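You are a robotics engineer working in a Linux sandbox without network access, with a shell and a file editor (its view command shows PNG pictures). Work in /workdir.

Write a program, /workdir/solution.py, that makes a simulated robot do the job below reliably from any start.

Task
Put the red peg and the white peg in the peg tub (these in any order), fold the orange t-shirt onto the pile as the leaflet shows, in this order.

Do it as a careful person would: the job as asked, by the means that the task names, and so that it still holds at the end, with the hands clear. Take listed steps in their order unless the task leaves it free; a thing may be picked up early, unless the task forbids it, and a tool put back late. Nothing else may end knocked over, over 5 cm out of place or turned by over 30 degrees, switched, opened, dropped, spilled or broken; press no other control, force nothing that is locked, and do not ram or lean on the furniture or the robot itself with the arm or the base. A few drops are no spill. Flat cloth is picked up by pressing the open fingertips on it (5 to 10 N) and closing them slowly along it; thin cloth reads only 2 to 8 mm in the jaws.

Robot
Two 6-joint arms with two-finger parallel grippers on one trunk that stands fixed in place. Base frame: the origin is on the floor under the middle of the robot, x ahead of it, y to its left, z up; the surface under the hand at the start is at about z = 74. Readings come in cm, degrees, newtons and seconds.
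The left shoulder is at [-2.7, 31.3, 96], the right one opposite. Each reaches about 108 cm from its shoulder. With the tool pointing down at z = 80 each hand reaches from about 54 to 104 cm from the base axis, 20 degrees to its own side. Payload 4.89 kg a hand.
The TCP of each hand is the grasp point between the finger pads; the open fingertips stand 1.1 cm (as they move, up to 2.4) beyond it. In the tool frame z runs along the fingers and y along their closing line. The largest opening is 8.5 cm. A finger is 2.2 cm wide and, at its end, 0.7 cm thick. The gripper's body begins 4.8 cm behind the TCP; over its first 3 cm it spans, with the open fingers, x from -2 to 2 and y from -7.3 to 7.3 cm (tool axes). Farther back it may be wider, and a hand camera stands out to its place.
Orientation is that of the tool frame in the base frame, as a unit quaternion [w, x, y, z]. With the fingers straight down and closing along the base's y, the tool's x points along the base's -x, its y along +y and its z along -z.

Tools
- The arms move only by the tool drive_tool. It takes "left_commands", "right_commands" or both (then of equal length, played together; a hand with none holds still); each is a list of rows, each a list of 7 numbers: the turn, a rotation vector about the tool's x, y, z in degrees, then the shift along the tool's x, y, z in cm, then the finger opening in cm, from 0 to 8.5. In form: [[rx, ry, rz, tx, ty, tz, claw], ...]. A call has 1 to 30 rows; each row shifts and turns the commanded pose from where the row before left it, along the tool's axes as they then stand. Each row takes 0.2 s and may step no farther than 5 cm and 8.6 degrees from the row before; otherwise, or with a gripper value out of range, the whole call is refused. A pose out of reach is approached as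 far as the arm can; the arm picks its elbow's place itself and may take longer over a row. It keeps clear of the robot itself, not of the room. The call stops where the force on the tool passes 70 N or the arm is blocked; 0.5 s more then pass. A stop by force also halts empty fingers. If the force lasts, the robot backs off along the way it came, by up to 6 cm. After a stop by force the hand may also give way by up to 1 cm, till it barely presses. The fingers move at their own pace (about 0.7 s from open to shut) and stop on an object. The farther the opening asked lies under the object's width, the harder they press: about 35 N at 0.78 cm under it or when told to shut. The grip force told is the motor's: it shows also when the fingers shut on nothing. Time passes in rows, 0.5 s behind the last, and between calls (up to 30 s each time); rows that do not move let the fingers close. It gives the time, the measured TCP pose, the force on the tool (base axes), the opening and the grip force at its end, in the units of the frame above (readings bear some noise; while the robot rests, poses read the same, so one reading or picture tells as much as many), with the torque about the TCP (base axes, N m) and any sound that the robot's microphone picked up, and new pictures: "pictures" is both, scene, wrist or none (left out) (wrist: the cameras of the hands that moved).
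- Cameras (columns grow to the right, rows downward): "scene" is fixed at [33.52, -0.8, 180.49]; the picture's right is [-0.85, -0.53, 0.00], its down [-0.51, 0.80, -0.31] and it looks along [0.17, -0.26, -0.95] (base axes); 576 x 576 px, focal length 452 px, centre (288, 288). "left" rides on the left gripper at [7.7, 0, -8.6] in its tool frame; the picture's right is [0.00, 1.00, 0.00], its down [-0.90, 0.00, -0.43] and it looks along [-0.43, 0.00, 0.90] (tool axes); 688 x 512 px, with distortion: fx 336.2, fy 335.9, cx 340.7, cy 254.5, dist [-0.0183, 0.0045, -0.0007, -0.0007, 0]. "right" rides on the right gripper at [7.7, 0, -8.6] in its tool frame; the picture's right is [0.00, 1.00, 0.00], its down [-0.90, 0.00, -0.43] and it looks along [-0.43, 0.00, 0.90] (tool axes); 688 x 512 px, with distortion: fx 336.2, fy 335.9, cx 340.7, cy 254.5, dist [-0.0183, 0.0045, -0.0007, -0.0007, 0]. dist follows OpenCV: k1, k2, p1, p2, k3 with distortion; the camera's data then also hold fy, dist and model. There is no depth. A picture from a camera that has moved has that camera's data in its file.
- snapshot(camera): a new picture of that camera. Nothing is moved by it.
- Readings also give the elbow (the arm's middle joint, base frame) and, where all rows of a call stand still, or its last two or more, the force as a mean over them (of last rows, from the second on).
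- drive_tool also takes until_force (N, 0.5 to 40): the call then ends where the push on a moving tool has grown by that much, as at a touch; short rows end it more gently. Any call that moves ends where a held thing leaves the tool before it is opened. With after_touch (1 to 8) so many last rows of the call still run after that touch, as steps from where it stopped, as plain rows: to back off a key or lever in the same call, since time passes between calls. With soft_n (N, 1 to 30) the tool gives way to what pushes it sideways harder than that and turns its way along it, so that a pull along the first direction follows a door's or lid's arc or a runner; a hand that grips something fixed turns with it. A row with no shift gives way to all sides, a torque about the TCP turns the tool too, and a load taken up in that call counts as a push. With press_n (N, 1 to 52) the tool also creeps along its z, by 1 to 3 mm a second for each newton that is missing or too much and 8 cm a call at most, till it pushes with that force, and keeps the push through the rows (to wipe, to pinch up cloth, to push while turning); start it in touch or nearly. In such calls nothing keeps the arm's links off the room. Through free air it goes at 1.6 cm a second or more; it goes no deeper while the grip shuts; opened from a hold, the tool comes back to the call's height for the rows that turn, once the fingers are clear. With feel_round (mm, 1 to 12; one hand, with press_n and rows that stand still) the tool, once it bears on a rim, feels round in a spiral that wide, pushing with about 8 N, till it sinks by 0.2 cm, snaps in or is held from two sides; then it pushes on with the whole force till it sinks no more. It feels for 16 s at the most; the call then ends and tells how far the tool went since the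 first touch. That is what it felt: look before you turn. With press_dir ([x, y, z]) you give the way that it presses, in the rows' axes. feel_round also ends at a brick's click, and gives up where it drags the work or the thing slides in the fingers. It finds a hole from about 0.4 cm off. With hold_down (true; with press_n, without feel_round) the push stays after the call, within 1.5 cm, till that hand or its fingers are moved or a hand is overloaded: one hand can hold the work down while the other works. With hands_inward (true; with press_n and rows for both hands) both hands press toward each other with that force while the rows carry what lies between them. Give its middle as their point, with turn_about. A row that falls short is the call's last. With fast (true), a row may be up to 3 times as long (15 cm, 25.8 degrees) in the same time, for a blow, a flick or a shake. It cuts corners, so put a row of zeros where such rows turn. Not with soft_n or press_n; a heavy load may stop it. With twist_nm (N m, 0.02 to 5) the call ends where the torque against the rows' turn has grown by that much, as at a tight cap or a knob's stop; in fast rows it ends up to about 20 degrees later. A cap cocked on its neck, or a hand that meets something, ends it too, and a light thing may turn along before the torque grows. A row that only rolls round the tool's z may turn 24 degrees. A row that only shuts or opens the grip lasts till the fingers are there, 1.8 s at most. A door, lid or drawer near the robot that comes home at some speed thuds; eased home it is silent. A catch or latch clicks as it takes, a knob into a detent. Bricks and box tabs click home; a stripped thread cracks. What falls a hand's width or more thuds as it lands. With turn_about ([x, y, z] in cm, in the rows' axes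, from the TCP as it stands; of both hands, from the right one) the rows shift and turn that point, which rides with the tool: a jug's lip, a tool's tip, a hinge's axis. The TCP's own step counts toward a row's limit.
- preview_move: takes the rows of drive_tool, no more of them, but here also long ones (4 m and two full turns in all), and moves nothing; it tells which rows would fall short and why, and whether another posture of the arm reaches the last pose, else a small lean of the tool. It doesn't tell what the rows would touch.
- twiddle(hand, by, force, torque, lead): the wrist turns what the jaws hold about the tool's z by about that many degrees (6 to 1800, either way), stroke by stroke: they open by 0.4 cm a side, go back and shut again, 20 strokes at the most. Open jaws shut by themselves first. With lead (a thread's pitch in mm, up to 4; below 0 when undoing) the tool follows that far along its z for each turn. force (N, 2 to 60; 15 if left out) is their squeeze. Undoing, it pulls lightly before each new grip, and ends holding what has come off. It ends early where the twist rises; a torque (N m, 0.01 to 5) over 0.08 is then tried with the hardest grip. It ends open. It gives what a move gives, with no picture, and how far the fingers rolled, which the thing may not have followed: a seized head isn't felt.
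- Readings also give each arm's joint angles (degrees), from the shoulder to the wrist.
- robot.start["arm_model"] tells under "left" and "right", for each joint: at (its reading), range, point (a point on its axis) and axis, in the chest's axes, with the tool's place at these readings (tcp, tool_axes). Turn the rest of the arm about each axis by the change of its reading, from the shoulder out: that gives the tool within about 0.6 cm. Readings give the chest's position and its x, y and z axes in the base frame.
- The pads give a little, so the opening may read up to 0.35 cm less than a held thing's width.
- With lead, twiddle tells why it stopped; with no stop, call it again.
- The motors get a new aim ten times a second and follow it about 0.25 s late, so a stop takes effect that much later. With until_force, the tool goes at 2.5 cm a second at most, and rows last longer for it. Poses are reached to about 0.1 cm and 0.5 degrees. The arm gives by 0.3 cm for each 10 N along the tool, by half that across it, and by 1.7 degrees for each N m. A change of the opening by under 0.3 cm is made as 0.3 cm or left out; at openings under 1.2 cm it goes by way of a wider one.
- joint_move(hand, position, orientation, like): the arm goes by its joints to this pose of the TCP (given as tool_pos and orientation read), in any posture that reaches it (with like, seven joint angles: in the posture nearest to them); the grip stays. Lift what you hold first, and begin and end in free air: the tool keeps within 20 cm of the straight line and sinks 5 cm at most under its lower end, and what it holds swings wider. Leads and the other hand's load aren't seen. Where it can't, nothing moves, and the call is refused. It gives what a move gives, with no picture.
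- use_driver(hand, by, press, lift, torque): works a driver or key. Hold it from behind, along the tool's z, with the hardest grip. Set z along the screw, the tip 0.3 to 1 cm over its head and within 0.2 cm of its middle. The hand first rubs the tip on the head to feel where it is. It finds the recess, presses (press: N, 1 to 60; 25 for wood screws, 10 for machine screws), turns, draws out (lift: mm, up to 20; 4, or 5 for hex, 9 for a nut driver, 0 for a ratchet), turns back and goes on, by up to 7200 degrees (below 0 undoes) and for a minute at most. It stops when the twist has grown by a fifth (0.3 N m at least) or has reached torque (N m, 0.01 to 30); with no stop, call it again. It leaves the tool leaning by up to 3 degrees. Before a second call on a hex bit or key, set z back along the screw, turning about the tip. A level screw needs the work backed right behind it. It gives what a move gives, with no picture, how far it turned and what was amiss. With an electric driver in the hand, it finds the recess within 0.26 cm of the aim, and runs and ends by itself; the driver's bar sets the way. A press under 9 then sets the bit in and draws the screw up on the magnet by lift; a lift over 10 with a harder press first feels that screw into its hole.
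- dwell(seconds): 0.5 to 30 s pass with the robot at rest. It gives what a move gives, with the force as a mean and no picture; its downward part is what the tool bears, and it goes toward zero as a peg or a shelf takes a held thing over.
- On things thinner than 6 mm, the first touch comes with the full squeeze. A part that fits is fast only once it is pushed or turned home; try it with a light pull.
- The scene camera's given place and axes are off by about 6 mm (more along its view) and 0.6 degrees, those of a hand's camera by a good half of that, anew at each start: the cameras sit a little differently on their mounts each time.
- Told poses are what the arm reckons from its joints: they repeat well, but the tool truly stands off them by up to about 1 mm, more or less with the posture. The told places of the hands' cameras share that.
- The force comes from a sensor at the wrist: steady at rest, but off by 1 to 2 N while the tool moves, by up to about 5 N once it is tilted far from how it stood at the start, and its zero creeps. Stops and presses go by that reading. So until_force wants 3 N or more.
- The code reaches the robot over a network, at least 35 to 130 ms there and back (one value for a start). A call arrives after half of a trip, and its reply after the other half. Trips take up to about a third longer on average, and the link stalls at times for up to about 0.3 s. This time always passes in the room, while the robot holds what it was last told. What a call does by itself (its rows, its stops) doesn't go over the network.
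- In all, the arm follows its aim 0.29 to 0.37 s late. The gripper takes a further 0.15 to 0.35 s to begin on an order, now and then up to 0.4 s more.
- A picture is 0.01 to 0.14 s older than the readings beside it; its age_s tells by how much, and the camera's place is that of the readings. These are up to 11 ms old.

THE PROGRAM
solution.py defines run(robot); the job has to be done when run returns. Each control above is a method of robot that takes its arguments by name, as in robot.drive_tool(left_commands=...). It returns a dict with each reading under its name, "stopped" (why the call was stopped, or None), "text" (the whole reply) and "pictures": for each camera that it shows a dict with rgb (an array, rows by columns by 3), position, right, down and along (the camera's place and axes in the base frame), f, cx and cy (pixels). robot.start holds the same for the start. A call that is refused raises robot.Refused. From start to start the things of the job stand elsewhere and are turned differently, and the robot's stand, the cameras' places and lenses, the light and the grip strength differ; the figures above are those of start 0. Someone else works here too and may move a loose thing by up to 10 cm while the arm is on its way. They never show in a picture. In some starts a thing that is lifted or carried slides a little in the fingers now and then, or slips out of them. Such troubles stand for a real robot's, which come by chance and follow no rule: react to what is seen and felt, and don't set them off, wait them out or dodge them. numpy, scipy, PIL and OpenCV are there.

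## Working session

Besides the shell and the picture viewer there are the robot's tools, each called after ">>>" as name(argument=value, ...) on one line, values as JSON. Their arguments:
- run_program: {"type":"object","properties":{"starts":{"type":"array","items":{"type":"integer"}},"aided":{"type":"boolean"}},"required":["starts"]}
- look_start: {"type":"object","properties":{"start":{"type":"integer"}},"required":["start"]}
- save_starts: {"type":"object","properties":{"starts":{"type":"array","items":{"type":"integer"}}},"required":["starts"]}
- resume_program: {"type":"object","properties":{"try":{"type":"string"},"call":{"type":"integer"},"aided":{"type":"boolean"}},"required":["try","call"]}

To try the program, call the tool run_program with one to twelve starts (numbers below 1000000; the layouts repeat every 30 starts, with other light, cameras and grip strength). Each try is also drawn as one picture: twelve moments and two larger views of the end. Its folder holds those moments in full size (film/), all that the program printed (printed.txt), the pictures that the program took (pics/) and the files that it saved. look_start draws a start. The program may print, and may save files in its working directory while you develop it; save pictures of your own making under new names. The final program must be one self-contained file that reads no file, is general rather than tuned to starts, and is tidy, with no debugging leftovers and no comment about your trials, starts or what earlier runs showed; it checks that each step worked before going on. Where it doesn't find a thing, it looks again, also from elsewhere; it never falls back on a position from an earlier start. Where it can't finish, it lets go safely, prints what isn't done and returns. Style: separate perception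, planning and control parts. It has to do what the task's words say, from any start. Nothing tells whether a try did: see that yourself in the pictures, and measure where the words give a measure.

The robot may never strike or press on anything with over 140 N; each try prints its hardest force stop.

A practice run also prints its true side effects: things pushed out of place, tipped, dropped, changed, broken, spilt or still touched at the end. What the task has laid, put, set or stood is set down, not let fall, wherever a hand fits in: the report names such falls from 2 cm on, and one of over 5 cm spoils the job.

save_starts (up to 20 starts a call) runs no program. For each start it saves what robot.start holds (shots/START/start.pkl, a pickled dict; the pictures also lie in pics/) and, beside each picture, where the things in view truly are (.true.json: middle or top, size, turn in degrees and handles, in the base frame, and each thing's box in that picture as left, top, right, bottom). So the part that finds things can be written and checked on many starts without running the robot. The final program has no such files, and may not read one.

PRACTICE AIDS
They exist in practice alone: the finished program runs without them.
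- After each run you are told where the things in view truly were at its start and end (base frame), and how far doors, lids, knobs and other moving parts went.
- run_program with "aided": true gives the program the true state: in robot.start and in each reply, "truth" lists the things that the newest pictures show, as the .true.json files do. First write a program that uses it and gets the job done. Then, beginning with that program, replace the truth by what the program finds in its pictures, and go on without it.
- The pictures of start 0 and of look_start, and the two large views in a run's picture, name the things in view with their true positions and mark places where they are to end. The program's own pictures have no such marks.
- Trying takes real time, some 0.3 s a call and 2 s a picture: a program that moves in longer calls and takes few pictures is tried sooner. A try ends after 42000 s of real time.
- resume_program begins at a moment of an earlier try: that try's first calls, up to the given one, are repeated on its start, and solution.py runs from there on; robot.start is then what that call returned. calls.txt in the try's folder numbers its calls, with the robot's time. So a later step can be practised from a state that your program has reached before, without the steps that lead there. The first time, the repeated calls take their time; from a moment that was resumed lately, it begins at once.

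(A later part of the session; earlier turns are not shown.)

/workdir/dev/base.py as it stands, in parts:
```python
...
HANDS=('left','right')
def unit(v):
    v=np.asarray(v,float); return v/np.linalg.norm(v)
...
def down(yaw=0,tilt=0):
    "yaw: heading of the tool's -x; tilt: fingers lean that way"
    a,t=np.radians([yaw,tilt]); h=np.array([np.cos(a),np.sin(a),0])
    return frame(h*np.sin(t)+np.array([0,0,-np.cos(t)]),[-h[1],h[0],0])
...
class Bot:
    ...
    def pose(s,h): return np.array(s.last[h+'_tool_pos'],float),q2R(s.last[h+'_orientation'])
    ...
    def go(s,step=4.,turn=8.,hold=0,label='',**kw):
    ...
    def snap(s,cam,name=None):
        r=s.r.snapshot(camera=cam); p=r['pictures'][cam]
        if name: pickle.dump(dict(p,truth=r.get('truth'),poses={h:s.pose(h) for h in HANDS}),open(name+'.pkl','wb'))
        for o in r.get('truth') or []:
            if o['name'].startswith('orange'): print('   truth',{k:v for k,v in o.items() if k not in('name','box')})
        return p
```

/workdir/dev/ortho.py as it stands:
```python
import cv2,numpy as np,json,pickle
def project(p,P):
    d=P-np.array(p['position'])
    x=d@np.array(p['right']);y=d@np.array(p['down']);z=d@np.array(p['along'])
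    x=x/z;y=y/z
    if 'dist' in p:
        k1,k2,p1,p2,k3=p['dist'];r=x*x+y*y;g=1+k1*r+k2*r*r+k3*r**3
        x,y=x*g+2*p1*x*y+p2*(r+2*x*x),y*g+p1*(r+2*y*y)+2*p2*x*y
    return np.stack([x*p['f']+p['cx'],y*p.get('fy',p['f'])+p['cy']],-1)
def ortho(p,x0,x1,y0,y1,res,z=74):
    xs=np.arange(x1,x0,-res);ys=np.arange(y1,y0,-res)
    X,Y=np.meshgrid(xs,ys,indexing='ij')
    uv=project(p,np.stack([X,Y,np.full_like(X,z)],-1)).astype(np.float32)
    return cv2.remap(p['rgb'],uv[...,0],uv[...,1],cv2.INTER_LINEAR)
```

>>> run_program(starts=[4,6,28,22], aided=true)

```text
start 4: the program ran to its end; ended at 24 s after 13 calls; force stops 0; side effects: none; picture: runs/004_start4/film.png
truly, at the start (base frame, cm): red peg middle [43.8, -30.1, 79.0], turned -75.0 degrees; peg tub top [70.0, -30.9, 74.4], turned -98.0 degrees; white peg middle [50.4, -32.7, 79.0], turned -95.0 degrees; orange t-shirt middle [44.2, 0.8, 77.2], its own corners (two of the hem, then the upper outer ends) [[52.1, 1.3, 74.1], [44.9, 0.4, 74.1], [39.2, 10.6, 74.1], [49.8, -6.9, 74.1]], the middle of its top edge [35.8, 3.0, 74.5], 20% lying open; folded blue t-shirt middle [46.9, -31.9, 77.1], turned -86.0 degrees; folded blue t-shirt middle [48.1, -31.2, 75.0], turned -89.0 degrees; peg tub middle [70.0, -30.9, 76.5], turned -98.0 degrees
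truly, at the end (base frame, cm): red peg middle [43.8, -30.1, 79.0], turned -75.0 degrees; peg tub top [70.0, -30.9, 74.4], turned -98.0 degrees; white peg middle [50.4, -32.7, 79.0], turned -95.0 degrees; orange t-shirt middle [44.9, 6.2, 74.9], its own corners (two of the hem, then the upper outer ends) [[64.9, -6.3, 74.2], [59.4, 21.8, 74.2], [38.8, 26.9, 74.1], [39.8, -12.0, 75.6]], the middle of its top edge [47.4, 4.6, 74.2], 61% lying open; folded blue t-shirt middle [46.9, -31.9, 77.1], turned -86.0 degrees; folded blue t-shirt middle [48.1, -31.2, 75.0], turned -89.0 degrees
5.98]
chest axes: [[1.0, 0.0, 0.0002], [0.0, 1.0, 0.0], [-0.0002, 0.0, 1.0]]
[lift] t=12.0 real=296 stop=None l:[52.14, 25.03, 121.84] err=0.38 w=0.48 F=[-0.3, -2.2, -0.3] r:[51.98, -12.62, 121.8] err=0.20 w=0.61 F=[-0.2, 2.8, -0.4]
   truth {'centre': [52.9, 5.4, 113.5], 'corners': [[53.9, -14.8, 118.5], [53.6, 28.3, 118.1], [51.6, 27.9, 119.6], [51.5, -14.3, 119.1]], 'top_z': 122.1, 'own_corners': [[54.1, -4.6, 94.2], [54.2, 18.8, 99.8], [52.2, 26.8, 118.1], [52.6, -13.0, 117.6]], 'lies_open': 0.17, 'neck': [52.1, 4.2, 110.1]}
[spread] t=13.4 real=349 stop=stopped in row 4 (left hand): the force on the tool changed by as much as was asked; the commanded pose now lies on the row's line, as far along as the tool got l:[52.12, 25.68, 121.91] err=10.67 w=0.48 F=[0.1, -4.2, -0.3] r:[51.95, -13.16, 121.86] err=10.49 w=0.61 F=[0.6, 4.8, -0.5]
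   truth {'centre': [52.8, 5.5, 113.9], 'corners': [[53.9, -15.4, 118.7], [53.5, 28.9, 118.1], [51.5, 28.5, 119.6], [51.5, -14.8, 119.2]], 'top_z': 121.8, 'own_corners': [[54.2, -4.4, 94.7], [53.4, 19.4, 100.3], [52.2, 27.4, 118.1], [52.7, -13.5, 117.7]], 'lies_open': 0.15, 'neck': [52.3, 4.2, 110.5]}
[shake] t=15.2 real=399 stop=None l:[52.08, 25.03, 124.96] err=0.10 w=0.48 F=[-0.3, -2.2, -0.7] r:[52.11, -12.5, 124.84] err=0.20 w=0.61 F=[0.2, 2.8, -1.0]
   truth {'centre': [52.6, 5.5, 116.1], 'corners': [[53.9, -14.7, 121.7], [53.3, 28.2, 121.1], [51.3, 27.8, 122.8], [51.5, -14.1, 122.3]], 'top_z': 124.8, 'own_corners': [[54.2, -6.0, 96.6], [53.3, 21.7, 101.8], [51.9, 26.7, 121.2], [52.6, -12.9, 120.7]], 'lies_open': 0.14, 'neck': [52.6, 4.2, 112.9]}
[lay] t=20.6 real=566 stop=None l:[37.94, 25.0, 77.96] err=0.07 w=0.48 F=[0.3, -2.0, 0.4] r:[37.9, -12.57, 78.11] err=0.18 w=0.61 F=[0.8, 1.8, -0.1]
   truth {'centre': [44.8, 5.5, 75.1], 'corners': [[65.2, -6.2, 74.2], [59.3, 22.9, 74.2], [37.4, 27.8, 75.7], [37.5, -14.3, 75.4]], 'top_z': 77.8, 'own_corners': [[65.2, -6.2, 74.2], [59.2, 21.7, 74.2], [38.4, 26.7, 74.2], [39.6, -12.8, 75.3]], 'lies_open': 0.6, 'neck': [46.9, 3.6, 74.2]}
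[release] t=23.9 real=601 stop=None l:[40.03, 50.0, 110.01] err=0.04 w=2.94 F=[0.1, -0.8, 0.3] r:[40.02, -37.35, 110.0] err=0.11 w=3.01 F=[-0.1, 0.1, -0.6]
   truth {'centre': [44.9, 6.2, 74.9], 'corners': [[64.9, -6.3, 74.2], [59.5, 22.9, 74.2], [34.6, 25.2, 74.5], [37.6, -12.9, 74.8]], 'top_z': 78.2, 'own_corners': [[64.9, -6.3, 74.2], [59.4, 21.8, 74.2], [38.8, 26.9, 74.1], [39.8, -12.0, 75.6]], 'lies_open': 0.61, 'neck': [47.4, 4.6, 74.2]}

start 6: the program ran to its end; ended at 22 s after 9 calls; force stops 0; side effects: none; picture: runs/004_start6/film.png
truly, at the start (base frame, cm): red peg middle [38.3, -30.2, 79.0], turned -78.0 degrees; peg tub top [67.5, -28.8, 74.4], turned -97.0 degrees; white peg middle [44.8, -33.2, 79.0], turned -98.0 degrees; orange t-shirt middle [41.5, 5.4, 77.2], its own corners (two of the hem, then the upper outer ends) [[49.4, 4.8, 74.1], [42.1, 5.0, 74.1], [37.9, 15.8, 74.1], [45.9, -2.9, 74.1]], the middle of its top edge [33.5, 8.8, 74.5], 20% lying open; peg tub middle [67.5, -28.8, 76.5], turned -97.0 degrees; folded blue t-shirt middle [41.3, -32.1, 77.1], turned -89.0 degrees; folded blue t-shirt middle [42.3, -31.7, 75.0], turned -91.0 degrees; leaflet middle [90.2, 7.8, 87.3], turned -95.0 degrees
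truly, at the end (base frame, cm): red peg middle [38.3, -30.2, 79.0], turned -78.0 degrees; peg tub top [67.5, -28.8, 74.4], turned -97.0 degrees; white peg middle [44.8, -33.2, 79.0], turned -98.0 degrees; orange t-shirt middle [56.4, 24.3, 75.6], its own corners (two of the hem, then the upper outer ends) [[43.7, 18.3, 74.2], [48.6, 18.1, 75.2], [54.0, 46.7, 74.1], [56.9, 6.4, 74.1]], the middle of its top edge [62.6, 25.5, 74.2], 38% lying open; folded blue t-shirt middle [41.3, -32.1, 77.1], turned -89.0 degrees; folded blue t-shirt middle [42.3, -31.7, 75.0], turned -91.0 degrees; peg tub middle [67.5, -28.8, 76.5], turned -97.0 degrees
var 1 -8.04228668171102 [36.54716848 12.65836875] [44.00907226 -2.43401317]
[over] t=3.5 real=8 stop=None l:[36.55, 12.64, 99.95] err=0.05 w=4.0 F=[-0.2, -0.3, -0.1] r:[50.0, -34.95, 105.09] err=0.10 w=8.51 F=[4.0, 5.1, 0.7]
[down] t=5.4 real=22 stop=None l:[36.46, 12.8, 77.32] err=0.21 w=4.0 F=[-0.6, 0.0, 0.2]
[pinch] t=8.8 real=138 stop=None l:[36.46, 12.71, 76.76] err=0.57 w=0.52 F=[-1.2, -0.3, 6.8]
[lift] t=12.2 real=223 stop=None l:[55.11, 10.12, 137.86] err=0.21 w=0.52 F=[-0.5, 0.1, -0.4]
   truth {'centre': [56.7, 7.9, 114.4], 'corners': [[65.9, 9.8, 121.9], [57.5, 19.1, 95.9], [47.8, 3.3, 108.8], [55.8, -2.6, 98.9]], 'top_z': 137.3, 'own_corners': [[57.4, 18.1, 93.8], [48.1, 2.3, 109.0], [54.4, 12.1, 133.8], [59.1, 5.0, 94.4]], 'lies_open': 0.11, 'neck': [64.2, 9.9, 117.2]}
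[shake] t=15.0 real=306 stop=None l:[55.02, 9.94, 137.94] err=0.09 w=0.52 F=[-0.5, -0.3, -1.2]
   truth {'centre': [56.0, 7.2, 114.5], 'corners': [[64.1, 13.0, 121.7], [49.7, 15.4, 95.4], [48.8, 7.8, 108.4], [59.5, -3.6, 99.4]], 'top_z': 137.5, 'own_corners': [[50.2, 14.5, 93.4], [49.1, 8.9, 108.4], [54.3, 11.8, 133.9], [59.2, 4.5, 94.6]], 'lies_open': 0.11, 'neck': [62.0, 12.5, 117.1]}
[drag] t=21.9 real=425 stop=None l:[54.65, 54.92, 99.87] err=0.38 w=3.0 F=[-0.3, -0.3, -0.4]
   truth {'centre': [56.4, 24.3, 75.6], 'corners': [[66.6, 7.0, 74.8], [55.3, 48.2, 74.8], [52.0, 46.9, 74.5], [56.7, 5.3, 75.0]], 'top_z': 79.6, 'own_corners': [[43.7, 18.3, 74.2], [48.6, 18.1, 75.2], [54.0, 46.7, 74.1], [56.9, 6.4, 74.1]], 'lies_open': 0.38, 'neck': [62.6, 25.5, 74.2]}

start 28: the program ran to its end; ended at 20 s after 8 calls; force stops 0; side effects: none; picture: runs/004_start28/film.png
truly, at the start (base frame, cm): red peg middle [47.7, -20.8, 79.0], turned -72.0 degrees; peg tub top [75.9, -17.7, 74.4], turned -71.0 degrees; white peg middle [54.4, -23.1, 79.0], turned -92.0 degrees; orange t-shirt middle [49.0, 12.8, 77.2], its own corners (two of the hem, then the upper outer ends) [[57.0, 12.5, 74.1], [49.7, 12.4, 74.1], [45.0, 23.1, 74.1], [53.8, 4.6, 74.1]], the middle of its top edge [40.9, 15.9, 74.5], 21% lying open; folded blue t-shirt middle [50.8, -22.5, 77.1], turned -82.0 degrees; folded blue t-shirt middle [52.0, -21.5, 75.0], turned -85.0 degrees; peg tub middle [75.9, -17.7, 76.5], turned -71.0 degrees
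truly, at the end (base frame, cm): red peg middle [47.7, -20.8, 79.0], turned -72.0 degrees; peg tub top [75.9, -17.7, 74.4], turned -71.0 degrees; white peg middle [54.4, -23.1, 79.0], turned -92.0 degrees; orange t-shirt middle [54.2, 34.1, 76.1], its own corners (two of the hem, then the upper outer ends) [[60.6, 34.6, 74.3], [51.9, 32.6, 74.2], [47.4, 23.1, 74.1], [61.7, 26.0, 74.1]], the middle of its top edge [54.0, 25.5, 74.5], 24% lying open; folded blue t-shirt middle [50.8, -22.5, 77.1], turned -82.0 degrees; folded blue t-shirt middle [52.0, -21.5, 75.0], turned -85.0 degrees; peg tub middle [75.9, -17.7, 76.5], turned -71.0 degrees
var 2 -5.764591850186168 [43.77309453 19.9070855 ] [51.82891656  5.12318441]
[over] t=3.5 real=8 stop=None l:[49.59, 11.01, 100.0] err=0.04 w=4.04 F=[-0.3, 0.5, 0.0] r:[50.05, -34.98, 105.1] err=0.11 w=8.52 F=[-3.1, -0.9, -4.8]
[shallow] t=7.3 real=91 stop=None l:[49.54, 10.97, 82.95] err=0.08 w=0.36 F=[-0.5, 0.5, 0.5]
[lift] t=10.4 real=177 stop=None l:[55.07, 10.17, 138.15] err=0.24 w=0.36 F=[-0.2, 0.4, 0.1]
   truth {'centre': [55.3, 9.7, 123.5], 'corners': [[61.9, 13.6, 119.0], [51.2, 18.7, 122.5], [46.9, 9.1, 123.5], [59.2, -0.2, 115.0]], 'top_z': 138.0, 'own_corners': [[58.3, 14.8, 117.0], [53.1, 14.7, 116.8], [50.9, 7.3, 109.6], [61.3, 8.0, 111.4]], 'lies_open': 0.14, 'neck': [55.4, 9.0, 114.4]}
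[shake] t=13.2 real=237 stop=None l:[55.04, 9.93, 137.94] err=0.10 w=0.36 F=[-0.6, 0.0, -1.1]
   truth {'centre': [55.3, 9.6, 123.3], 'corners': [[62.2, 13.2, 118.9], [51.6, 18.6, 122.3], [46.6, 10.2, 123.5], [58.6, -0.4, 114.7]], 'top_z': 137.8, 'own_corners': [[58.4, 14.5, 116.9], [53.3, 14.6, 116.7], [50.9, 7.3, 109.4], [61.1, 7.8, 111.2]], 'lies_open': 0.13, 'neck': [55.3, 8.7, 114.3]}
[drag] t=20.1 real=405 stop=None l:[54.83, 55.0, 99.93] err=0.18 w=2.96 F=[0.2, 0.5, 0.2]
   truth {'centre': [54.2, 34.1, 76.1], 'corners': [[64.2, 25.5, 74.7], [55.3, 47.0, 75.0], [50.7, 46.2, 77.0], [47.4, 21.0, 74.5]], 'top_z': 80.5, 'own_corners': [[60.6, 34.6, 74.3], [51.9, 32.6, 74.2], [47.4, 23.1, 74.1], [61.7, 26.0, 74.1]], 'lies_open': 0.24, 'neck': [54.0, 25.5, 74.5]}

start 22: the program ran to its end; ended at 20 s after 12 calls; force stops 0; side effects: none; picture: runs/004_start22/film.png
truly, at the start (base frame, cm): red peg middle [43.6, -39.0, 79.0], turned -77.0 degrees; peg tub top [70.9, -44.1, 74.4], turned -103.0 degrees; white peg middle [50.1, -41.9, 79.0], turned -97.0 degrees; orange t-shirt middle [45.6, -2.9, 77.2], its own corners (two of the hem, then the upper outer ends) [[53.5, -2.6, 74.1], [46.3, -3.3, 74.1], [40.8, 7.0, 74.1], [50.9, -10.7, 74.1]], the middle of its top edge [37.2, -0.5, 74.5], 21% lying open; folded blue t-shirt middle [46.6, -40.9, 77.1], turned -87.0 degrees; folded blue t-shirt middle [47.7, -40.4, 75.0], turned -90.0 degrees
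truly, at the end (base frame, cm): red peg middle [43.6, -39.0, 79.0], turned -77.0 degrees; peg tub top [70.9, -44.1, 74.4], turned -103.0 degrees; white peg middle [50.1, -41.9, 79.0], turned -97.0 degrees; orange t-shirt middle [46.8, 1.4, 74.8], its own corners (two of the hem, then the upper outer ends) [[67.7, -9.5, 74.2], [61.3, 15.8, 74.2], [40.9, 21.7, 74.1], [42.1, -15.8, 75.5]], the middle of its top edge [49.5, -0.4, 74.2], 61% lying open; folded blue t-shirt middle [46.6, -40.9, 77.1], turned -87.0 degrees; folded blue t-shirt middle [47.7, -40.4, 75.0], turned -90.0 degrees
ht_width: 0.53
right_grip_force: 38.7
right_joint angles: [21.5, 27.7, 0.0, 118.6, 146.4, 89.7, -62.0]
right_elbow: [24.09, -34.09, 133.61]
left joints allow a turn about the tool's z of: [150.0, -190.0]
right joints allow a turn about the tool's z of: [230.0, -110.0]
chest position: [-0.04, -0.0, 96.0]
chest axes: [[1.0, 0.0, 0.0002], [0.0, 1.0, 0.0], [-0.0002, 0.0, 1.0]]
[lift] t=12.0 real=299 stop=None l:[52.0, 21.41, 121.86] err=0.28 w=0.45 F=[0.0, -2.1, -0.5] r:[51.97, -16.13, 121.74] err=0.34 w=0.48 F=[-0.6, 2.8, 0.4]
   truth {'centre': [53.1, 2.0, 113.4], 'corners': [[53.8, -17.6, 118.0], [53.3, 24.6, 117.7], [51.7, 24.4, 119.8], [51.6, -17.4, 118.6]], 'top_z': 121.7, 'own_corners': [[56.0, -8.4, 94.3], [53.0, 15.6, 99.3], [51.9, 23.3, 118.0], [53.0, -15.7, 118.0]], 'lies_open': 0.15, 'neck': [52.4, 0.9, 109.7]}
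[spread] t=13.4 real=354 stop=stopped in row 4 (left hand): the force on the tool changed by as much as was asked; the commanded pose now lies on the row's line, as far along as the tool got l:[52.02, 22.01, 121.91] err=10.64 w=0.45 F=[-0.3, -4.4, -0.2] r:[51.94, -16.89, 121.89] err=10.46 w=0.48 F=[-0.2, 4.4, 0.0]
   truth {'centre': [52.9, 1.9, 113.7], 'corners': [[55.2, -17.1, 117.5], [53.5, 25.2, 117.8], [51.7, 25.0, 119.9], [51.6, -18.1, 118.7]], 'top_z': 122.3, 'own_corners': [[55.0, -9.3, 94.8], [53.6, 16.5, 99.2], [52.0, 23.8, 118.0], [53.0, -16.4, 118.2]], 'lies_open': 0.14, 'neck': [52.9, 0.8, 110.4]}
[back] t=14.8 real=392 stop=None l:[40.02, 21.37, 121.98] err=0.07 w=0.45 F=[0.2, -1.9, -0.9] r:[40.07, -16.24, 121.89] err=0.14 w=0.48 F=[0.0, 2.4, 0.0]
[fling] t=17.0 real=457 stop=None l:[39.89, 21.38, 77.97] err=0.13 w=0.45 F=[0.7, -1.9, -0.7] r:[40.23, -16.26, 78.02] err=0.24 w=0.48 F=[0.5, 1.9, 0.3]
   truth {'centre': [47.0, 2.0, 75.2], 'corners': [[67.5, -9.4, 74.2], [62.3, 18.2, 74.2], [39.5, 24.4, 76.0], [40.3, -17.7, 75.8]], 'top_z': 78.0, 'own_corners': [[67.5, -9.4, 74.2], [61.8, 15.9, 74.2], [40.5, 23.3, 74.3], [41.5, -15.8, 74.6]], 'lies_open': 0.59, 'neck': [49.3, 0.2, 74.2]}
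[release] t=20.4 real=520 stop=None l:[40.06, 46.19, 109.98] err=0.14 w=3.05 F=[0.1, -0.6, -1.3] r:[39.96, -41.16, 109.89] err=0.12 w=2.97 F=[-0.2, 0.0, 0.3]
   truth {'centre': [46.8, 1.4, 74.8], 'corners': [[67.7, -9.5, 74.2], [61.7, 18.1, 74.2], [35.6, 19.6, 74.9], [40.7, -17.7, 76.0]], 'top_z': 77.6, 'own_corners': [[67.7, -9.5, 74.2], [61.3, 15.8, 74.2], [40.9, 21.7, 74.1], [42.1, -15.8, 75.5]], 'lies_open': 0.61, 'neck': [49.5, -0.4, 74.2]}
```

```bash
cd /workdir; ls runs/004_start4 runs/004_start4/pics | tr '\n' ' '; grep '^\[' runs/004_start4/printed.txt | head -3 | cut -c1-250; python3 -c "
import sys;sys.path.insert(0,'dev')
from ortho import *
import glob
ims=[]
for s,c in ((4,(50,6)),(22,(50,2)),(6,(52,25))):
    p=pickle.load(open(f'runs/004_start{s}/flat.pkl','rb'))
    ims.append(ortho(p,c[0]-25,c[0]+25,c[1]-27,c[1]+27,0.1)[...,::-1])
top=np.hstack(ims)
L=sorted(glob.glob('runs/004_start4/pics/*_left.png'));R=sorted(glob.glob('runs/004_start4/pics/*_right.png'))
r2=np.hstack([cv2.resize(cv2.imread(f),(540,402)) for f in (L[1],L[2],L[3])])
r3=np.hstack([cv2.resize(cv2.imread(f),(540,402)) for f in (R[1],R[2])]+[cv2.resize(pickle.load(open('runs/004_start6/hang2.pkl','rb'))['rgb'][::-1,::-1,::-1],(540,402))])
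cv2.imwrite('/tmp/a.png',np.vstack([top[:,:1620],r2,r3]))
"
```

```text
runs/004_start4: calls.txt film film.png flat.pkl pics printed.txt solution.py  runs/004_start4/pics: 000_left.json 000_left.png 000_right.json 000_right.png 000_scene.json 000_scene.png 002_left.json 002_left.png 002_right.json 002_right.png 003_left.json 003_left.png 003_right.json 003_right.png 005_left.json 005_left.png 005_right.json 005_right.png 005_scene.json 005_scene.png 006_scene.json 006_scene.png 007_left.json 007_left.png 007_right.json 007_right.png 007_scene.json 007_scene.png 008_scene.json 008_scene.png 009_left.json 009_left.png 009_right.json 009_right.png 009_scene.json 009_scene.png 010_scene.json 010_scene.png 011_left.json 011_left.png 011_right.json 011_right.png 011_scene.json 011_scene.png 012_scene.json 012_scene.png 014_scene.json 014_scene.png [over] t=2.9 real=7 stop=None l:[38.34, 12.27, 99.97] err=0.06 w=4.03 F=[0.6, 0.0, 0.8] r:[47.7, -14.52, 99.99] err=0.13 w=4.03 F=[0.1, 0.1, 0.0]
[down] t=5.0 real=26 stop=None l:[38.12, 7.4, 77.22] err=0.21 w=4.03 F=[-0.3, 0.5, -0.1] r:[47.9, -6.52, 77.3] err=0.16 w=4.03 F=[0.5, -0.1, 0.9]
[pinch] t=9.1 real=193 stop=None l:[38.15, 7.42, 76.7] err=0.52 w=0.48 F=[-0.2, 0.8, 6.8] r:[47.91, -6.48, 76.86] err=0.44 w=0.64 F=[-0.9, -0.9, 7.0]
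```

View /tmp/a.png

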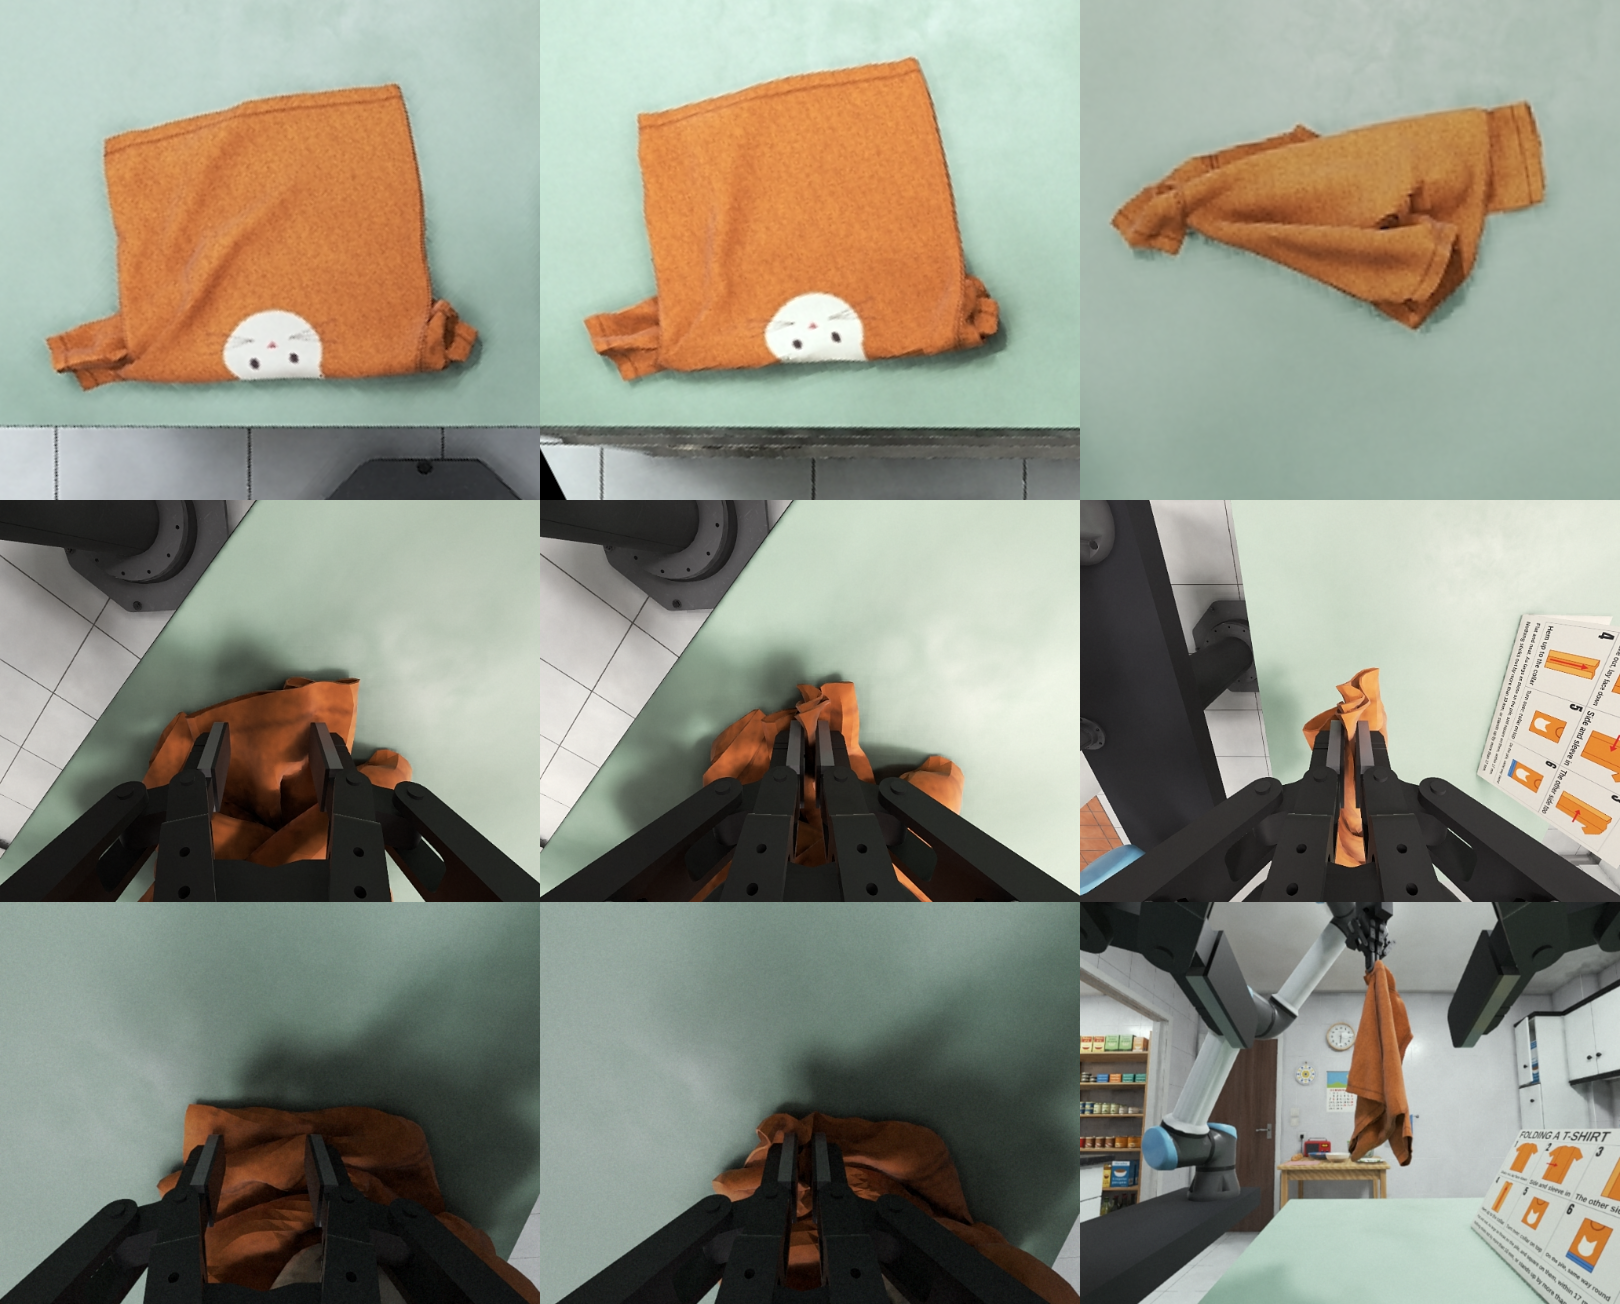

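```bash
cd /workdir; cat > dev/layouts.py <<'E'
import sys;sys.path.insert(0,'/workdir/dev')
from ortho import *
import glob
def things(i):
    T={}
    for j in (i,i+30):
      for f in glob.glob(f'/workdir/shots/{j}/pics/*.true.json'):
        for o in json.load(open(f))['things']:
            if 'centre' in o:
                n=o['name']
                if n.startswith('folded'): n='pile' if o['centre'][2]>76 else 'pile0'
                T[n]=o
    return T
if __name__=='__main__':
  out={}
  for i in range(30):
    s=pickle.load(open(f'/workdir/shots/{i}/start.pkl','rb')); T=things(i)
    o=ortho(s['pictures']['scene'],0,170,-110,110,0.25)
    hsv=cv2.cvtColor(cv2.GaussianBlur(o,(5,5),0),cv2.COLOR_RGB2HSV).astype(int); f=cv2.GaussianBlur(o,(5,5),0).astype(float)
    g=(f[...,1]-np.maximum(f[...,0],f[...,2]))/(f.sum(-1)+1)*3
    m=cv2.morphologyEx((g>0.05).astype(np.uint8),cv2.MORPH_OPEN,np.ones((7,7)))
    n,l,st,_=cv2.connectedComponentsWithStats(m); m=(l==1+np.argmax(st[1:,4]))
    r,c=np.nonzero(m); P=np.stack([170-r*.25,110-c*.25],1)
    H=cv2.convexHull(P.astype(np.float32))[:,0]; pc=np.array(T['pile']['centre'][:2])
    best=None
    for th in np.arange(-70,20,.25):
        u=np.array([np.cos(np.radians(th)),np.sin(np.radians(th))]); v=np.array([-u[1],u[0]])
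        a0=(H@u).min()
        if not 10<pc@u-a0<20: continue
        sc=((P@u-a0)<1.5).sum()
        if best is None or sc>best[0]: best=(sc,th,u,v,a0)
    _,th,u,v,a0=best; b0=pc@v+10
    F=lambda p:np.array([np.array(p[:2])@u-a0,np.array(p[:2])@v-b0]).round(0)
    out[i]=dict(th=th,u=u,v=v,a0=a0,b0=b0,T=T)
    print(i,th,'L',F([6,42]),'R',F([6,-42]),'pile',F(pc),T['pile']['yaw']+90-th,'heap',F(T['orange t-shirt']['centre']),'tub',F(T['peg tub']['centre']) if 'peg tub' in T else None,'leaf',F(T['leaflet']['centre']) if 'leaflet' in T else None,'b',int((P@v).min()-b0),int((P@v).max()-b0),'a',int((P@u).max()-a0))
  pickle.dump(out,open('/workdir/dev/layouts.pkl','wb'))
E
python3 dev/layouts.py
```

```text
0 0.5 L [-19.  83.] R [-20.  -1.] pile [ 15. -10.] 4.5 heap [12. 32.] tub [42. -3.] leaf None b -38 82 a 83
1 -44.75 L [-56. -14.] R [  3. -74.] pile [ 14. -10.] -0.25 heap [17. 30.] tub [42. -6.] leaf None b -42 79 a 84
2 -44.5 L [-62. -25.] R [ -3. -85.] pile [ 15. -10.] 5.5 heap [11. 17.] tub [41. -8.] leaf None b -45 79 a 86
3 -45.0 L [-61. -14.] R [ -1. -73.] pile [ 16. -10.] 8.0 heap [20. 30.] tub [41. -4.] leaf None b -41 82 a 85
4 -0.25 L [-27.  64.] R [-26. -20.] pile [ 15. -10.] 4.25 heap [12. 23.] tub [38. -9.] leaf [65. 27.] b -29 61 a 26
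5 0.0 L [-44.  56.] R [-44. -28.] pile [ 16. -10.] 5.0 heap [18. 26.] tub None leaf None b -42 79 a 83
6 -0.25 L [-20.  64.] R [-20. -20.] pile [ 16. -10.] 1.25 heap [16. 28.] tub [42. -6.] leaf [64. 30.] b -37 81 a 84
7 -45.25 L [-61. -11.] R [ -1. -70.] pile [ 14. -10.] 1.25 heap [16. 24.] tub [ 40. -14.] leaf None b -45 76 a 83
8 0.25 L [-41.  51.] R [-41. -33.] pile [ 15. -10.] 3.75 heap [15. 23.] tub [ 40. -10.] leaf None b -42 37 a 83
9 -45.75 L [-57. -16.] R [  3. -75.] pile [ 14. -10.] 0.75 heap [18. 28.] tub [ 37. -11.] leaf None b -44 77 a 85
10 0.25 L [-54.  50.] R [-54. -34.] pile [ 14. -10.] 2.75 heap [14. 29.] tub None leaf None b -38 84 a 83
11 -45.25 L [-56. -16.] R [  4. -75.] pile [ 15. -10.] 3.25 heap [17. 21.] tub [40. -8.] leaf None b -44 77 a 84
12 -0.5 L [-46.  45.] R [-46. -39.] pile [ 13. -10.] 5.5 heap [12. 31.] tub [39. -7.] leaf None b -42 28 a 45
13 0.5 L [-50.  69.] R [-50. -15.] pile [ 14. -10.] 4.5 heap [15. 27.] tub None leaf None b -43 77 a 83
14 0.0 L [-34.  44.] R [-34. -40.] pile [ 16. -10.] 6.0 heap [17. 21.] tub [42. -7.] leaf None b -45 76 a 83
15 0.0 L [-51.  47.] R [-51. -37.] pile [ 14. -10.] 9.0 heap [17. 25.] tub None leaf None b -44 78 a 85
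16 0.5 L [-19.  52.] R [-20. -32.] pile [ 15. -10.] 0.5 heap [17. 34.] tub [38. -7.] leaf None b -42 79 a 85
17 0.25 L [-20.  34.] R [-20. -50.] pile [ 14. -10.] 2.75 heap [16. 30.] tub [39. -4.] leaf None b -39 66 a 83
18 -45.5 L [-61. -21.] R [ -1. -80.] pile [ 16. -10.] -5.5 heap [19. 26.] tub [38. -9.] leaf None b -50 77 a 85
19 0.25 L [-20.  48.] R [-20. -36.] pile [ 15. -10.] -0.25 heap [16. 21.] tub [39. -8.] leaf [71. 17.] b -45 54 a 83
20 0.25 L [-20.  97.] R [-21.  13.] pile [ 14. -10.] 7.75 heap [13. 21.] tub [ 41. -13.] leaf None b -45 75 a 84
21 0.75 L [-49.  55.] R [-51. -29.] pile [ 14. -10.] 0.25 heap [14. 27.] tub None leaf None b -38 83 a 84
22 -0.5 L [-26.  73.] R [-25. -11.] pile [ 15. -10.] 3.5 heap [14. 28.] tub None leaf None b -44 70 a 84
23 -44.75 L [-51.  -9.] R [  9. -68.] pile [ 16. -10.] -1.25 heap [15. 37.] tub [40. -3.] leaf None b -40 39 a 83
24 -0.25 L [-18.  60.] R [-18. -24.] pile [ 17. -10.] 3.25 heap [17. 24.] tub [41. -7.] leaf [70. 23.] b -41 61 a 83
25 -44.75 L [-65. -15.] R [ -6. -74.] pile [ 16. -10.] 1.75 heap [18. 36.] tub [41. -6.] leaf None b -39 84 a 85
26 -0.25 L [-50.  60.] R [-50. -24.] pile [ 14. -10.] 1.25 heap [17. 29.] tub [36. -5.] leaf None b -44 74 a 85
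27 -0.5 L [-45.  54.] R [-44. -30.] pile [ 16. -10.] -2.5 heap [18. 24.] tub [39. -8.] leaf None b -42 78 a 82
28 -0.75 L [-30.  54.] R [-29. -30.] pile [ 16. -10.] 8.75 heap [14. 25.] tub [41. -5.] leaf None b -38 70 a 85
29 -44.75 L [-57.  -8.] R [  2. -68.] pile [ 15. -10.] 3.75 heap [15. 33.] tub [41. -9.] leaf None b -43 58 a 85
```

```bash
cd /workdir; cat >> dev/base.py <<'E'
BASE={'left':np.array([6.,42,96]),'right':np.array([6.,-42,96])}
UP=np.array([0,0,1.]); TIP=2.4; TZ=74.0
LOG=open('log.txt','w')
def print(*a):
    LOG.write(' '.join(str(x) for x in a)+'\n'); LOG.flush()
def hd(v): return float(np.degrees(np.arctan2(v[1],v[0])))
def dirv(a): return np.array([np.cos(np.radians(a)),np.sin(np.radians(a))])
def wrap(a): return (a+180)%360-180
def stretch(h,p,R):
    s=1 if h=='left' else -1
    W=p-24.2*R[:,2]-BASE[h]; d=np.hypot(W[0],W[1]); phi=np.arctan2(W[1],W[0])+s*np.arcsin(min(1,13.3/d))
    n=np.array([-np.sin(phi),np.cos(phi),0]); u=unit(np.cross(R[:,2],n))
    w1=W+s*13.3*n-10*u
    return np.linalg.norm(w1)
def tip_pose(h,tip,yaw,lean=0.):
    "tool pose with its fingertips at tip; leans outward as far as the reach asks"
    tip=np.array(tip,float); r=unit(np.append(tip[:2]-BASE[h][:2],0))
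    for t in np.arange(lean,70,1.):
        R=Rot.from_rotvec(np.radians(t)*np.cross(r,UP)).as_matrix()@down(yaw)
        p=tip-TIP*R[:,2]+UP*1.1*np.sin(np.radians(t))
        if stretch(h,p,R)<79.5+1.5*min(1,t/35): break
    return p,R
def radial(h,p): return hd(np.array(p[:2])-BASE[h][:2])
def near_yaw(yaw,ref): return ref+(yaw-ref+90)%180-90
def shirt(r):
    T=[o for o in r.get('truth') or [] if o['name'].startswith('orange')]
    return T[0] if T else None
class Exp(Bot):
    def setup(s,LAY):
        T=shirt(s.r.start); s.lay=min(LAY,key=lambda k:np.linalg.norm(np.array(T['centre'][:2])-LAY[k][3])); s.th,s.a0,s.b0=LAY[s.lay][:3]
        s.u=dirv(s.th); s.v=dirv(s.th+90); s.yaw={h:0. for h in HANDS}; s.lean=0; s.T=T
    def P(s,a,b): return s.u*(a+s.a0)+s.v*(b+s.b0)
    def tip(s,h):
        p,R=s.pose(h); return p+TIP*R[:,2]
    def path(s,**kw):
        "left=[(xy,height,yaw,claw)]"
        for h in HANDS:
            if h in kw:
                out=[]
                for w in kw[h]:
                    w=tuple(w)+(None,None)
                    if w[2] is not None: s.yaw[h]=w[2]
                    out.append((*tip_pose(h,[*w[0],TZ+w[1]],s.yaw[h],s.lean),w[3]))
                kw[h]=out
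        kw.setdefault('step',4.9); kw.setdefault('turn',8.5)
        return s.go(**kw)
    def pinch(s,w=3.,n=7,closing=(1.5,0),hover=14,z=.8,**pts):
        s.path(**{h:[(p,hover,y,w)] for h,(p,y) in pts.items()},label='hover')
        s.path(**{h:[(p,z,y,w)] for h,(p,y) in pts.items()},label='down',pictures='wrist')
        s.go(**{h:[(None,None,w)]*2+[(None,None,c) for c in closing] for h in pts},hold=1,press_n=n,label='pinch',pictures='wrist')
    def release(s,hands=HANDS,w=3.):
        s.path(**{h:[(s.tip(h)[:2],s.tip(h)[2]-TZ,None,w),(s.tip(h)[:2],14)] for h in hands},label='release')
    def look(s,name,c=None,hands=HANDS):
        s.path(**{h:[(BASE[h][:2]+50*dirv(s.park[h]),36,s.park[h])] for h in hands},label='park')
        r=s.r.snapshot(camera='scene'); s.T=shirt(r) or s.T; s.snap('scene',name)
        if c is not None:
            h='left'; rad=radial(h,c); lean=s.lean; s.lean=0
            s.path(left=[(c-6*dirv(rad),38,rad,8.5)],label='view'); s.snap(h,name+'_w'); s.lean=lean
        return s.T
    park={'left':25,'right':-35}
E
cat > dev/mock0.py <<'E'
import sys,pickle,json,numpy as np,os
from scipy.spatial.transform import Rotation as Rot
class Mock:
    class Refused(Exception): pass
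    def __init__(s,i,mod):
        s.start=pickle.load(open(f'/workdir/shots/{i}/start.pkl','rb')); s.start['truth']=json.load(open(f'/workdir/shots/{i}/pics/000_scene.true.json'))['things']
        s.st=dict(s.start); s.mod=mod; s.i=i
    def drive_tool(s,**k):
        s.st=dict(s.st); n=0
        for h in ('left','right'):
            if h+'_commands' in k:
                rows=k[h+'_commands']; n=len(rows); assert 1<=n<=30
                p=np.array(s.st[h+'_tool_pos']);R=s.mod['q2R'](s.st[h+'_orientation']); m=3 if k.get('fast') else 1; worst=0
                for r in rows:
                    assert np.linalg.norm(r[:3])<=8.6*m and np.linalg.norm(r[3:6])<=5*m and 0<=r[6]<=8.5,r
                    p=p+R@r[3:6];R=R@Rot.from_rotvec(r[:3],degrees=True).as_matrix(); worst=max(worst,s.mod['stretch'](h,p,R))
                if worst>81.6: print('  layout',s.i,'REACH',h,round(worst,1),'t',round(s.st['time'],1))
                q=Rot.from_matrix(R).as_quat(); s.st[h+'_tool_pos']=p.round(2).tolist(); s.st[h+'_orientation']=[q[3],*q[:3]]; s.st[h+'_width']=r[6]
        s.st['time']+=n*.2+.6
        return s.st
    def snapshot(s,camera): return s.st
    def preview_move(s,**k): return s.st
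os.makedirs('/tmp/mock',exist_ok=True); os.chdir('/tmp/mock')
for i in sys.argv[1:]:
    mod={}; exec(compile(open('/workdir/solution.py').read(),'solution.py','exec'),mod); m=Mock(int(i),mod); mod['run'](m); print(i,'ok',round(m.st['time']))
E
cat > dev/mk.sh <<'E'
cd /workdir
python3 -c "
import pickle
L=pickle.load(open('dev/layouts.pkl','rb'))
print('LAY=',{k:(float(v['th']),round(float(v['a0']),1),round(float(v['b0']),1),v['T']['orange t-shirt']['centre'][:2]) for k,v in L.items()})" > /tmp/lay.py
cat dev/base.py /tmp/lay.py "$@" > solution.py
E
cat > dev/e3.py <<'E'
VAR={4:dict(hem='par',mode='flat'),6:dict(hem='perp',mode='flat'),14:dict(hem='par',mode='flat',shake=1),16:dict(hem='perp',mode='fling',reach=26),
     17:dict(hem='par',mode='fling',reach=40),19:dict(hem='par',mode='side',keep='right',sy='par'),22:dict(hem='perp',mode='side',keep='right',sy='perp'),
     24:dict(hem='par',mode='side',keep='left',sy='perp',inset=4.),28:dict(hem='par',mode='flat',lean=30),0:dict(hem='perp',mode='side',keep='left',sy='par',tipgrab=1),
     20:dict(hem='perp',mode='flat',out=1),8:dict(hem='par',mode='swap')}
def heap_points(T):
    A,B=[np.array(T['own_corners'][i][:2]) for i in (2,3)]
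    A0,B0=np.array([39.2,10.6]),np.array([49.8,-6.9])
    ang=hd(A-B)-hd(A0-B0); M=np.stack([dirv(ang),dirv(ang+90)],1)
    return A+M@([38.3,7.3]-A0),A+M@([47.8,-6.6]-A0),ang
def run(robot):
    b=Exp(robot); b.setup(LAY); V=VAR[b.lay]; print(b.lay,V); P=b.P
    GA,GB,ang=heap_points(b.T)
    m=float(np.clip(-b.b0,27,45))
    pair=lambda pts,hw,yl=None,yr=None:dict(left=[(P(a,m+hw),z,yl) for a,z in pts],right=[(P(a,m-hw),z,yr) for a,z in pts])
    if V['mode']=='swap':
        b.path(right=[(BASE['right'][:2]+50*dirv(-35),36,-35)]); b.pinch(w=4,hover=22,left=(GB,near_yaw(85+ang,-60)))
        b.path(left=[(GB,25),(P(22,3),52),(P(22,6),42),(P(22,46),4)],label='drag'); T=b.look('drag',hands=['right'])
        A=np.array(T['own_corners'][2][:2]); d=unit(b.tip('left')[:2]-A); b.pinch(w=4,right=(A+2*d,hd(d)))
        b.path(**pair([(22,20),(38,38)],18.7),label='lift')
    else:
        b.path(left=[(GA+[0,5],26,-48+ang,4)],right=[(GB-[0,8],26,85+ang,4)])
        b.pinch(w=4,hover=18,left=(GA,-48+ang),right=(GB,85+ang))
        b.path(left=[(GA+[0,2],14),(P(30,m+18.7),40,-90)],right=[(GB-[0,2],14),(P(30,m-18.7),40,90)],label='lift')
    b.snap('scene')
    if V.get('out'): b.path(**pair([(10,34),(12,25),(35,3),(42,1.2)],18.7),step=4,label='lay')
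    else: b.path(**pair([(42,34),(40,25),(17,3),(10,1.2)],18.7),step=4,label='lay')
    b.release(); T=b.look('s1',P(22,m))
    H=sorted([np.array(c[:2]) for c in T['own_corners'][:2]],key=lambda p:-p[1]); e=unit(H[0]-H[1]); n=np.array([-e[1],e[0]])
    if n@(np.array(T['centre'][:2])-H[0])<0: n=-n
    par=V['hem']=='par'; i1,i2=(2.3,1.5) if par else (1.5,2.3); y0=hd(e)-90
    b.lean=V.get('lean',0); g={'left':H[0]-e*i1+n*i2,'right':H[1]+e*i1+n*i2}
    yl,yr=(0,0) if par else (-90,90)
    if b.lean: yl,yr=radial('left',g['left'])-y0,radial('right',g['right'])-y0
    b.pinch(left=(g['left'],y0+yl),right=(g['right'],y0+yr))
    hw=(29.5-2*i1-(2.2 if par else 0))/2
    b.path(left=[(g['left']+n*8-e*.5,14),(P(30,m+hw),50,yl)],right=[(g['right']+n*8+e*.5,14),(P(30,m-hw),50,yr)],label='lift',pictures='both'); b.snap('scene')
    if V.get('shake'): b.path(**pair([(30,60),(30,48),(30,60),(30,48)],hw),step=14.9,fast=True,label='shake'); b.snap('scene')
    if V['mode']=='fling':
        r=V['reach']
        b.path(**pair([(r-30,46)],hw),hold=3,label='back')
        b.path(**pair([(r-15,46),(r,46),(r-4,33),(r-12,21),(r-20,10),(r-24,3)],hw),step=14.9,turn=25,fast=True,label='fling'); b.snap('scene','flung')
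        b.path(**pair([(3,1.2)],hw),label='drag')
    elif V.get('out'): b.path(**pair([(4,47),(6,39),(42,3),(50,1.2)],hw),step=4,label='lay')
    else: b.path(**pair([(48,47),(46,39),(10,3),(3,1.2)],hw),step=4,label='lay')
    b.release(); T=b.look('s2',P(24,m))
    if V['mode']!='side': return
    H=sorted([np.array(c[:2]) for c in T['own_corners'][:2]],key=lambda p:-p[1]); e=unit(H[0]-H[1]); N=np.array(T['neck'][:2]); mid=(H[0]+H[1])/2
    n=unit(N-mid); L=np.linalg.norm(N-mid); print('L',L)
    k=V['keep']; o='left' if k=='right' else 'right'; sg=1 if k=='left' else -1; hc=H[0] if k=='left' else H[1]
    k,o=o,k
    ins=V.get('inset',2.3)
    ph=hc-sg*e*ins+n*2; ps=mid+sg*e*(14.7-ins)+n*(L-3.5)
    if V.get('tipgrab'):
        c=max([np.array(c[:2]) for c in T['own_corners'][2:]],key=lambda p:sg*p[1]); ps=c+2.3*unit(ps-n*4-c)
    k,o=o,k
    rot=90 if k=='left' else -90
    y={'left':0,'right':0} if V['sy']=='par' else {'left':-90,'right':90}
    b.pinch(**{k:(ph,y[k]+rot),o:(ps,y[o]+rot)})
    hw=(np.linalg.norm(ph-ps)-(2.2 if V['sy']=='par' else 0))/2; c=(ph+ps)/2-sg*e*8; d=n*(1 if o=='left' else -1)
    W={'left':[],'right':[]}
    for cc,z,f in ((c,16,0),(c,34,.33),(P(30,m),46,.66),(P(36,m),46,1)):
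        dd=dirv(hd(d)+wrap(90-hd(d))*f)
        W['left'].append((cc+dd*hw,z,y['left']+rot*(1-f))); W['right'].append((cc-dd*hw,z,y['right']+rot*(1-f)))
    b.path(**W,label='lift',pictures='both'); b.snap('scene','hang3')
    b.path(**pair([(46,44),(44,35),(14,3),(8,1.2)],hw),step=4,label='lay'); b.release(); b.look('s3',P(24,m))
E
sh dev/mk.sh dev/e3.py; python3 dev/mock0.py 4 6 14 16 17 19 22 24 28 0 20 8
```

```text
4 ok 45
6 ok 45
14 ok 47
16 ok 45
17 ok 46
19 ok 69
22 ok 69
24 ok 69
28 ok 46
0 ok 69
20 ok 47
8 ok 61
```

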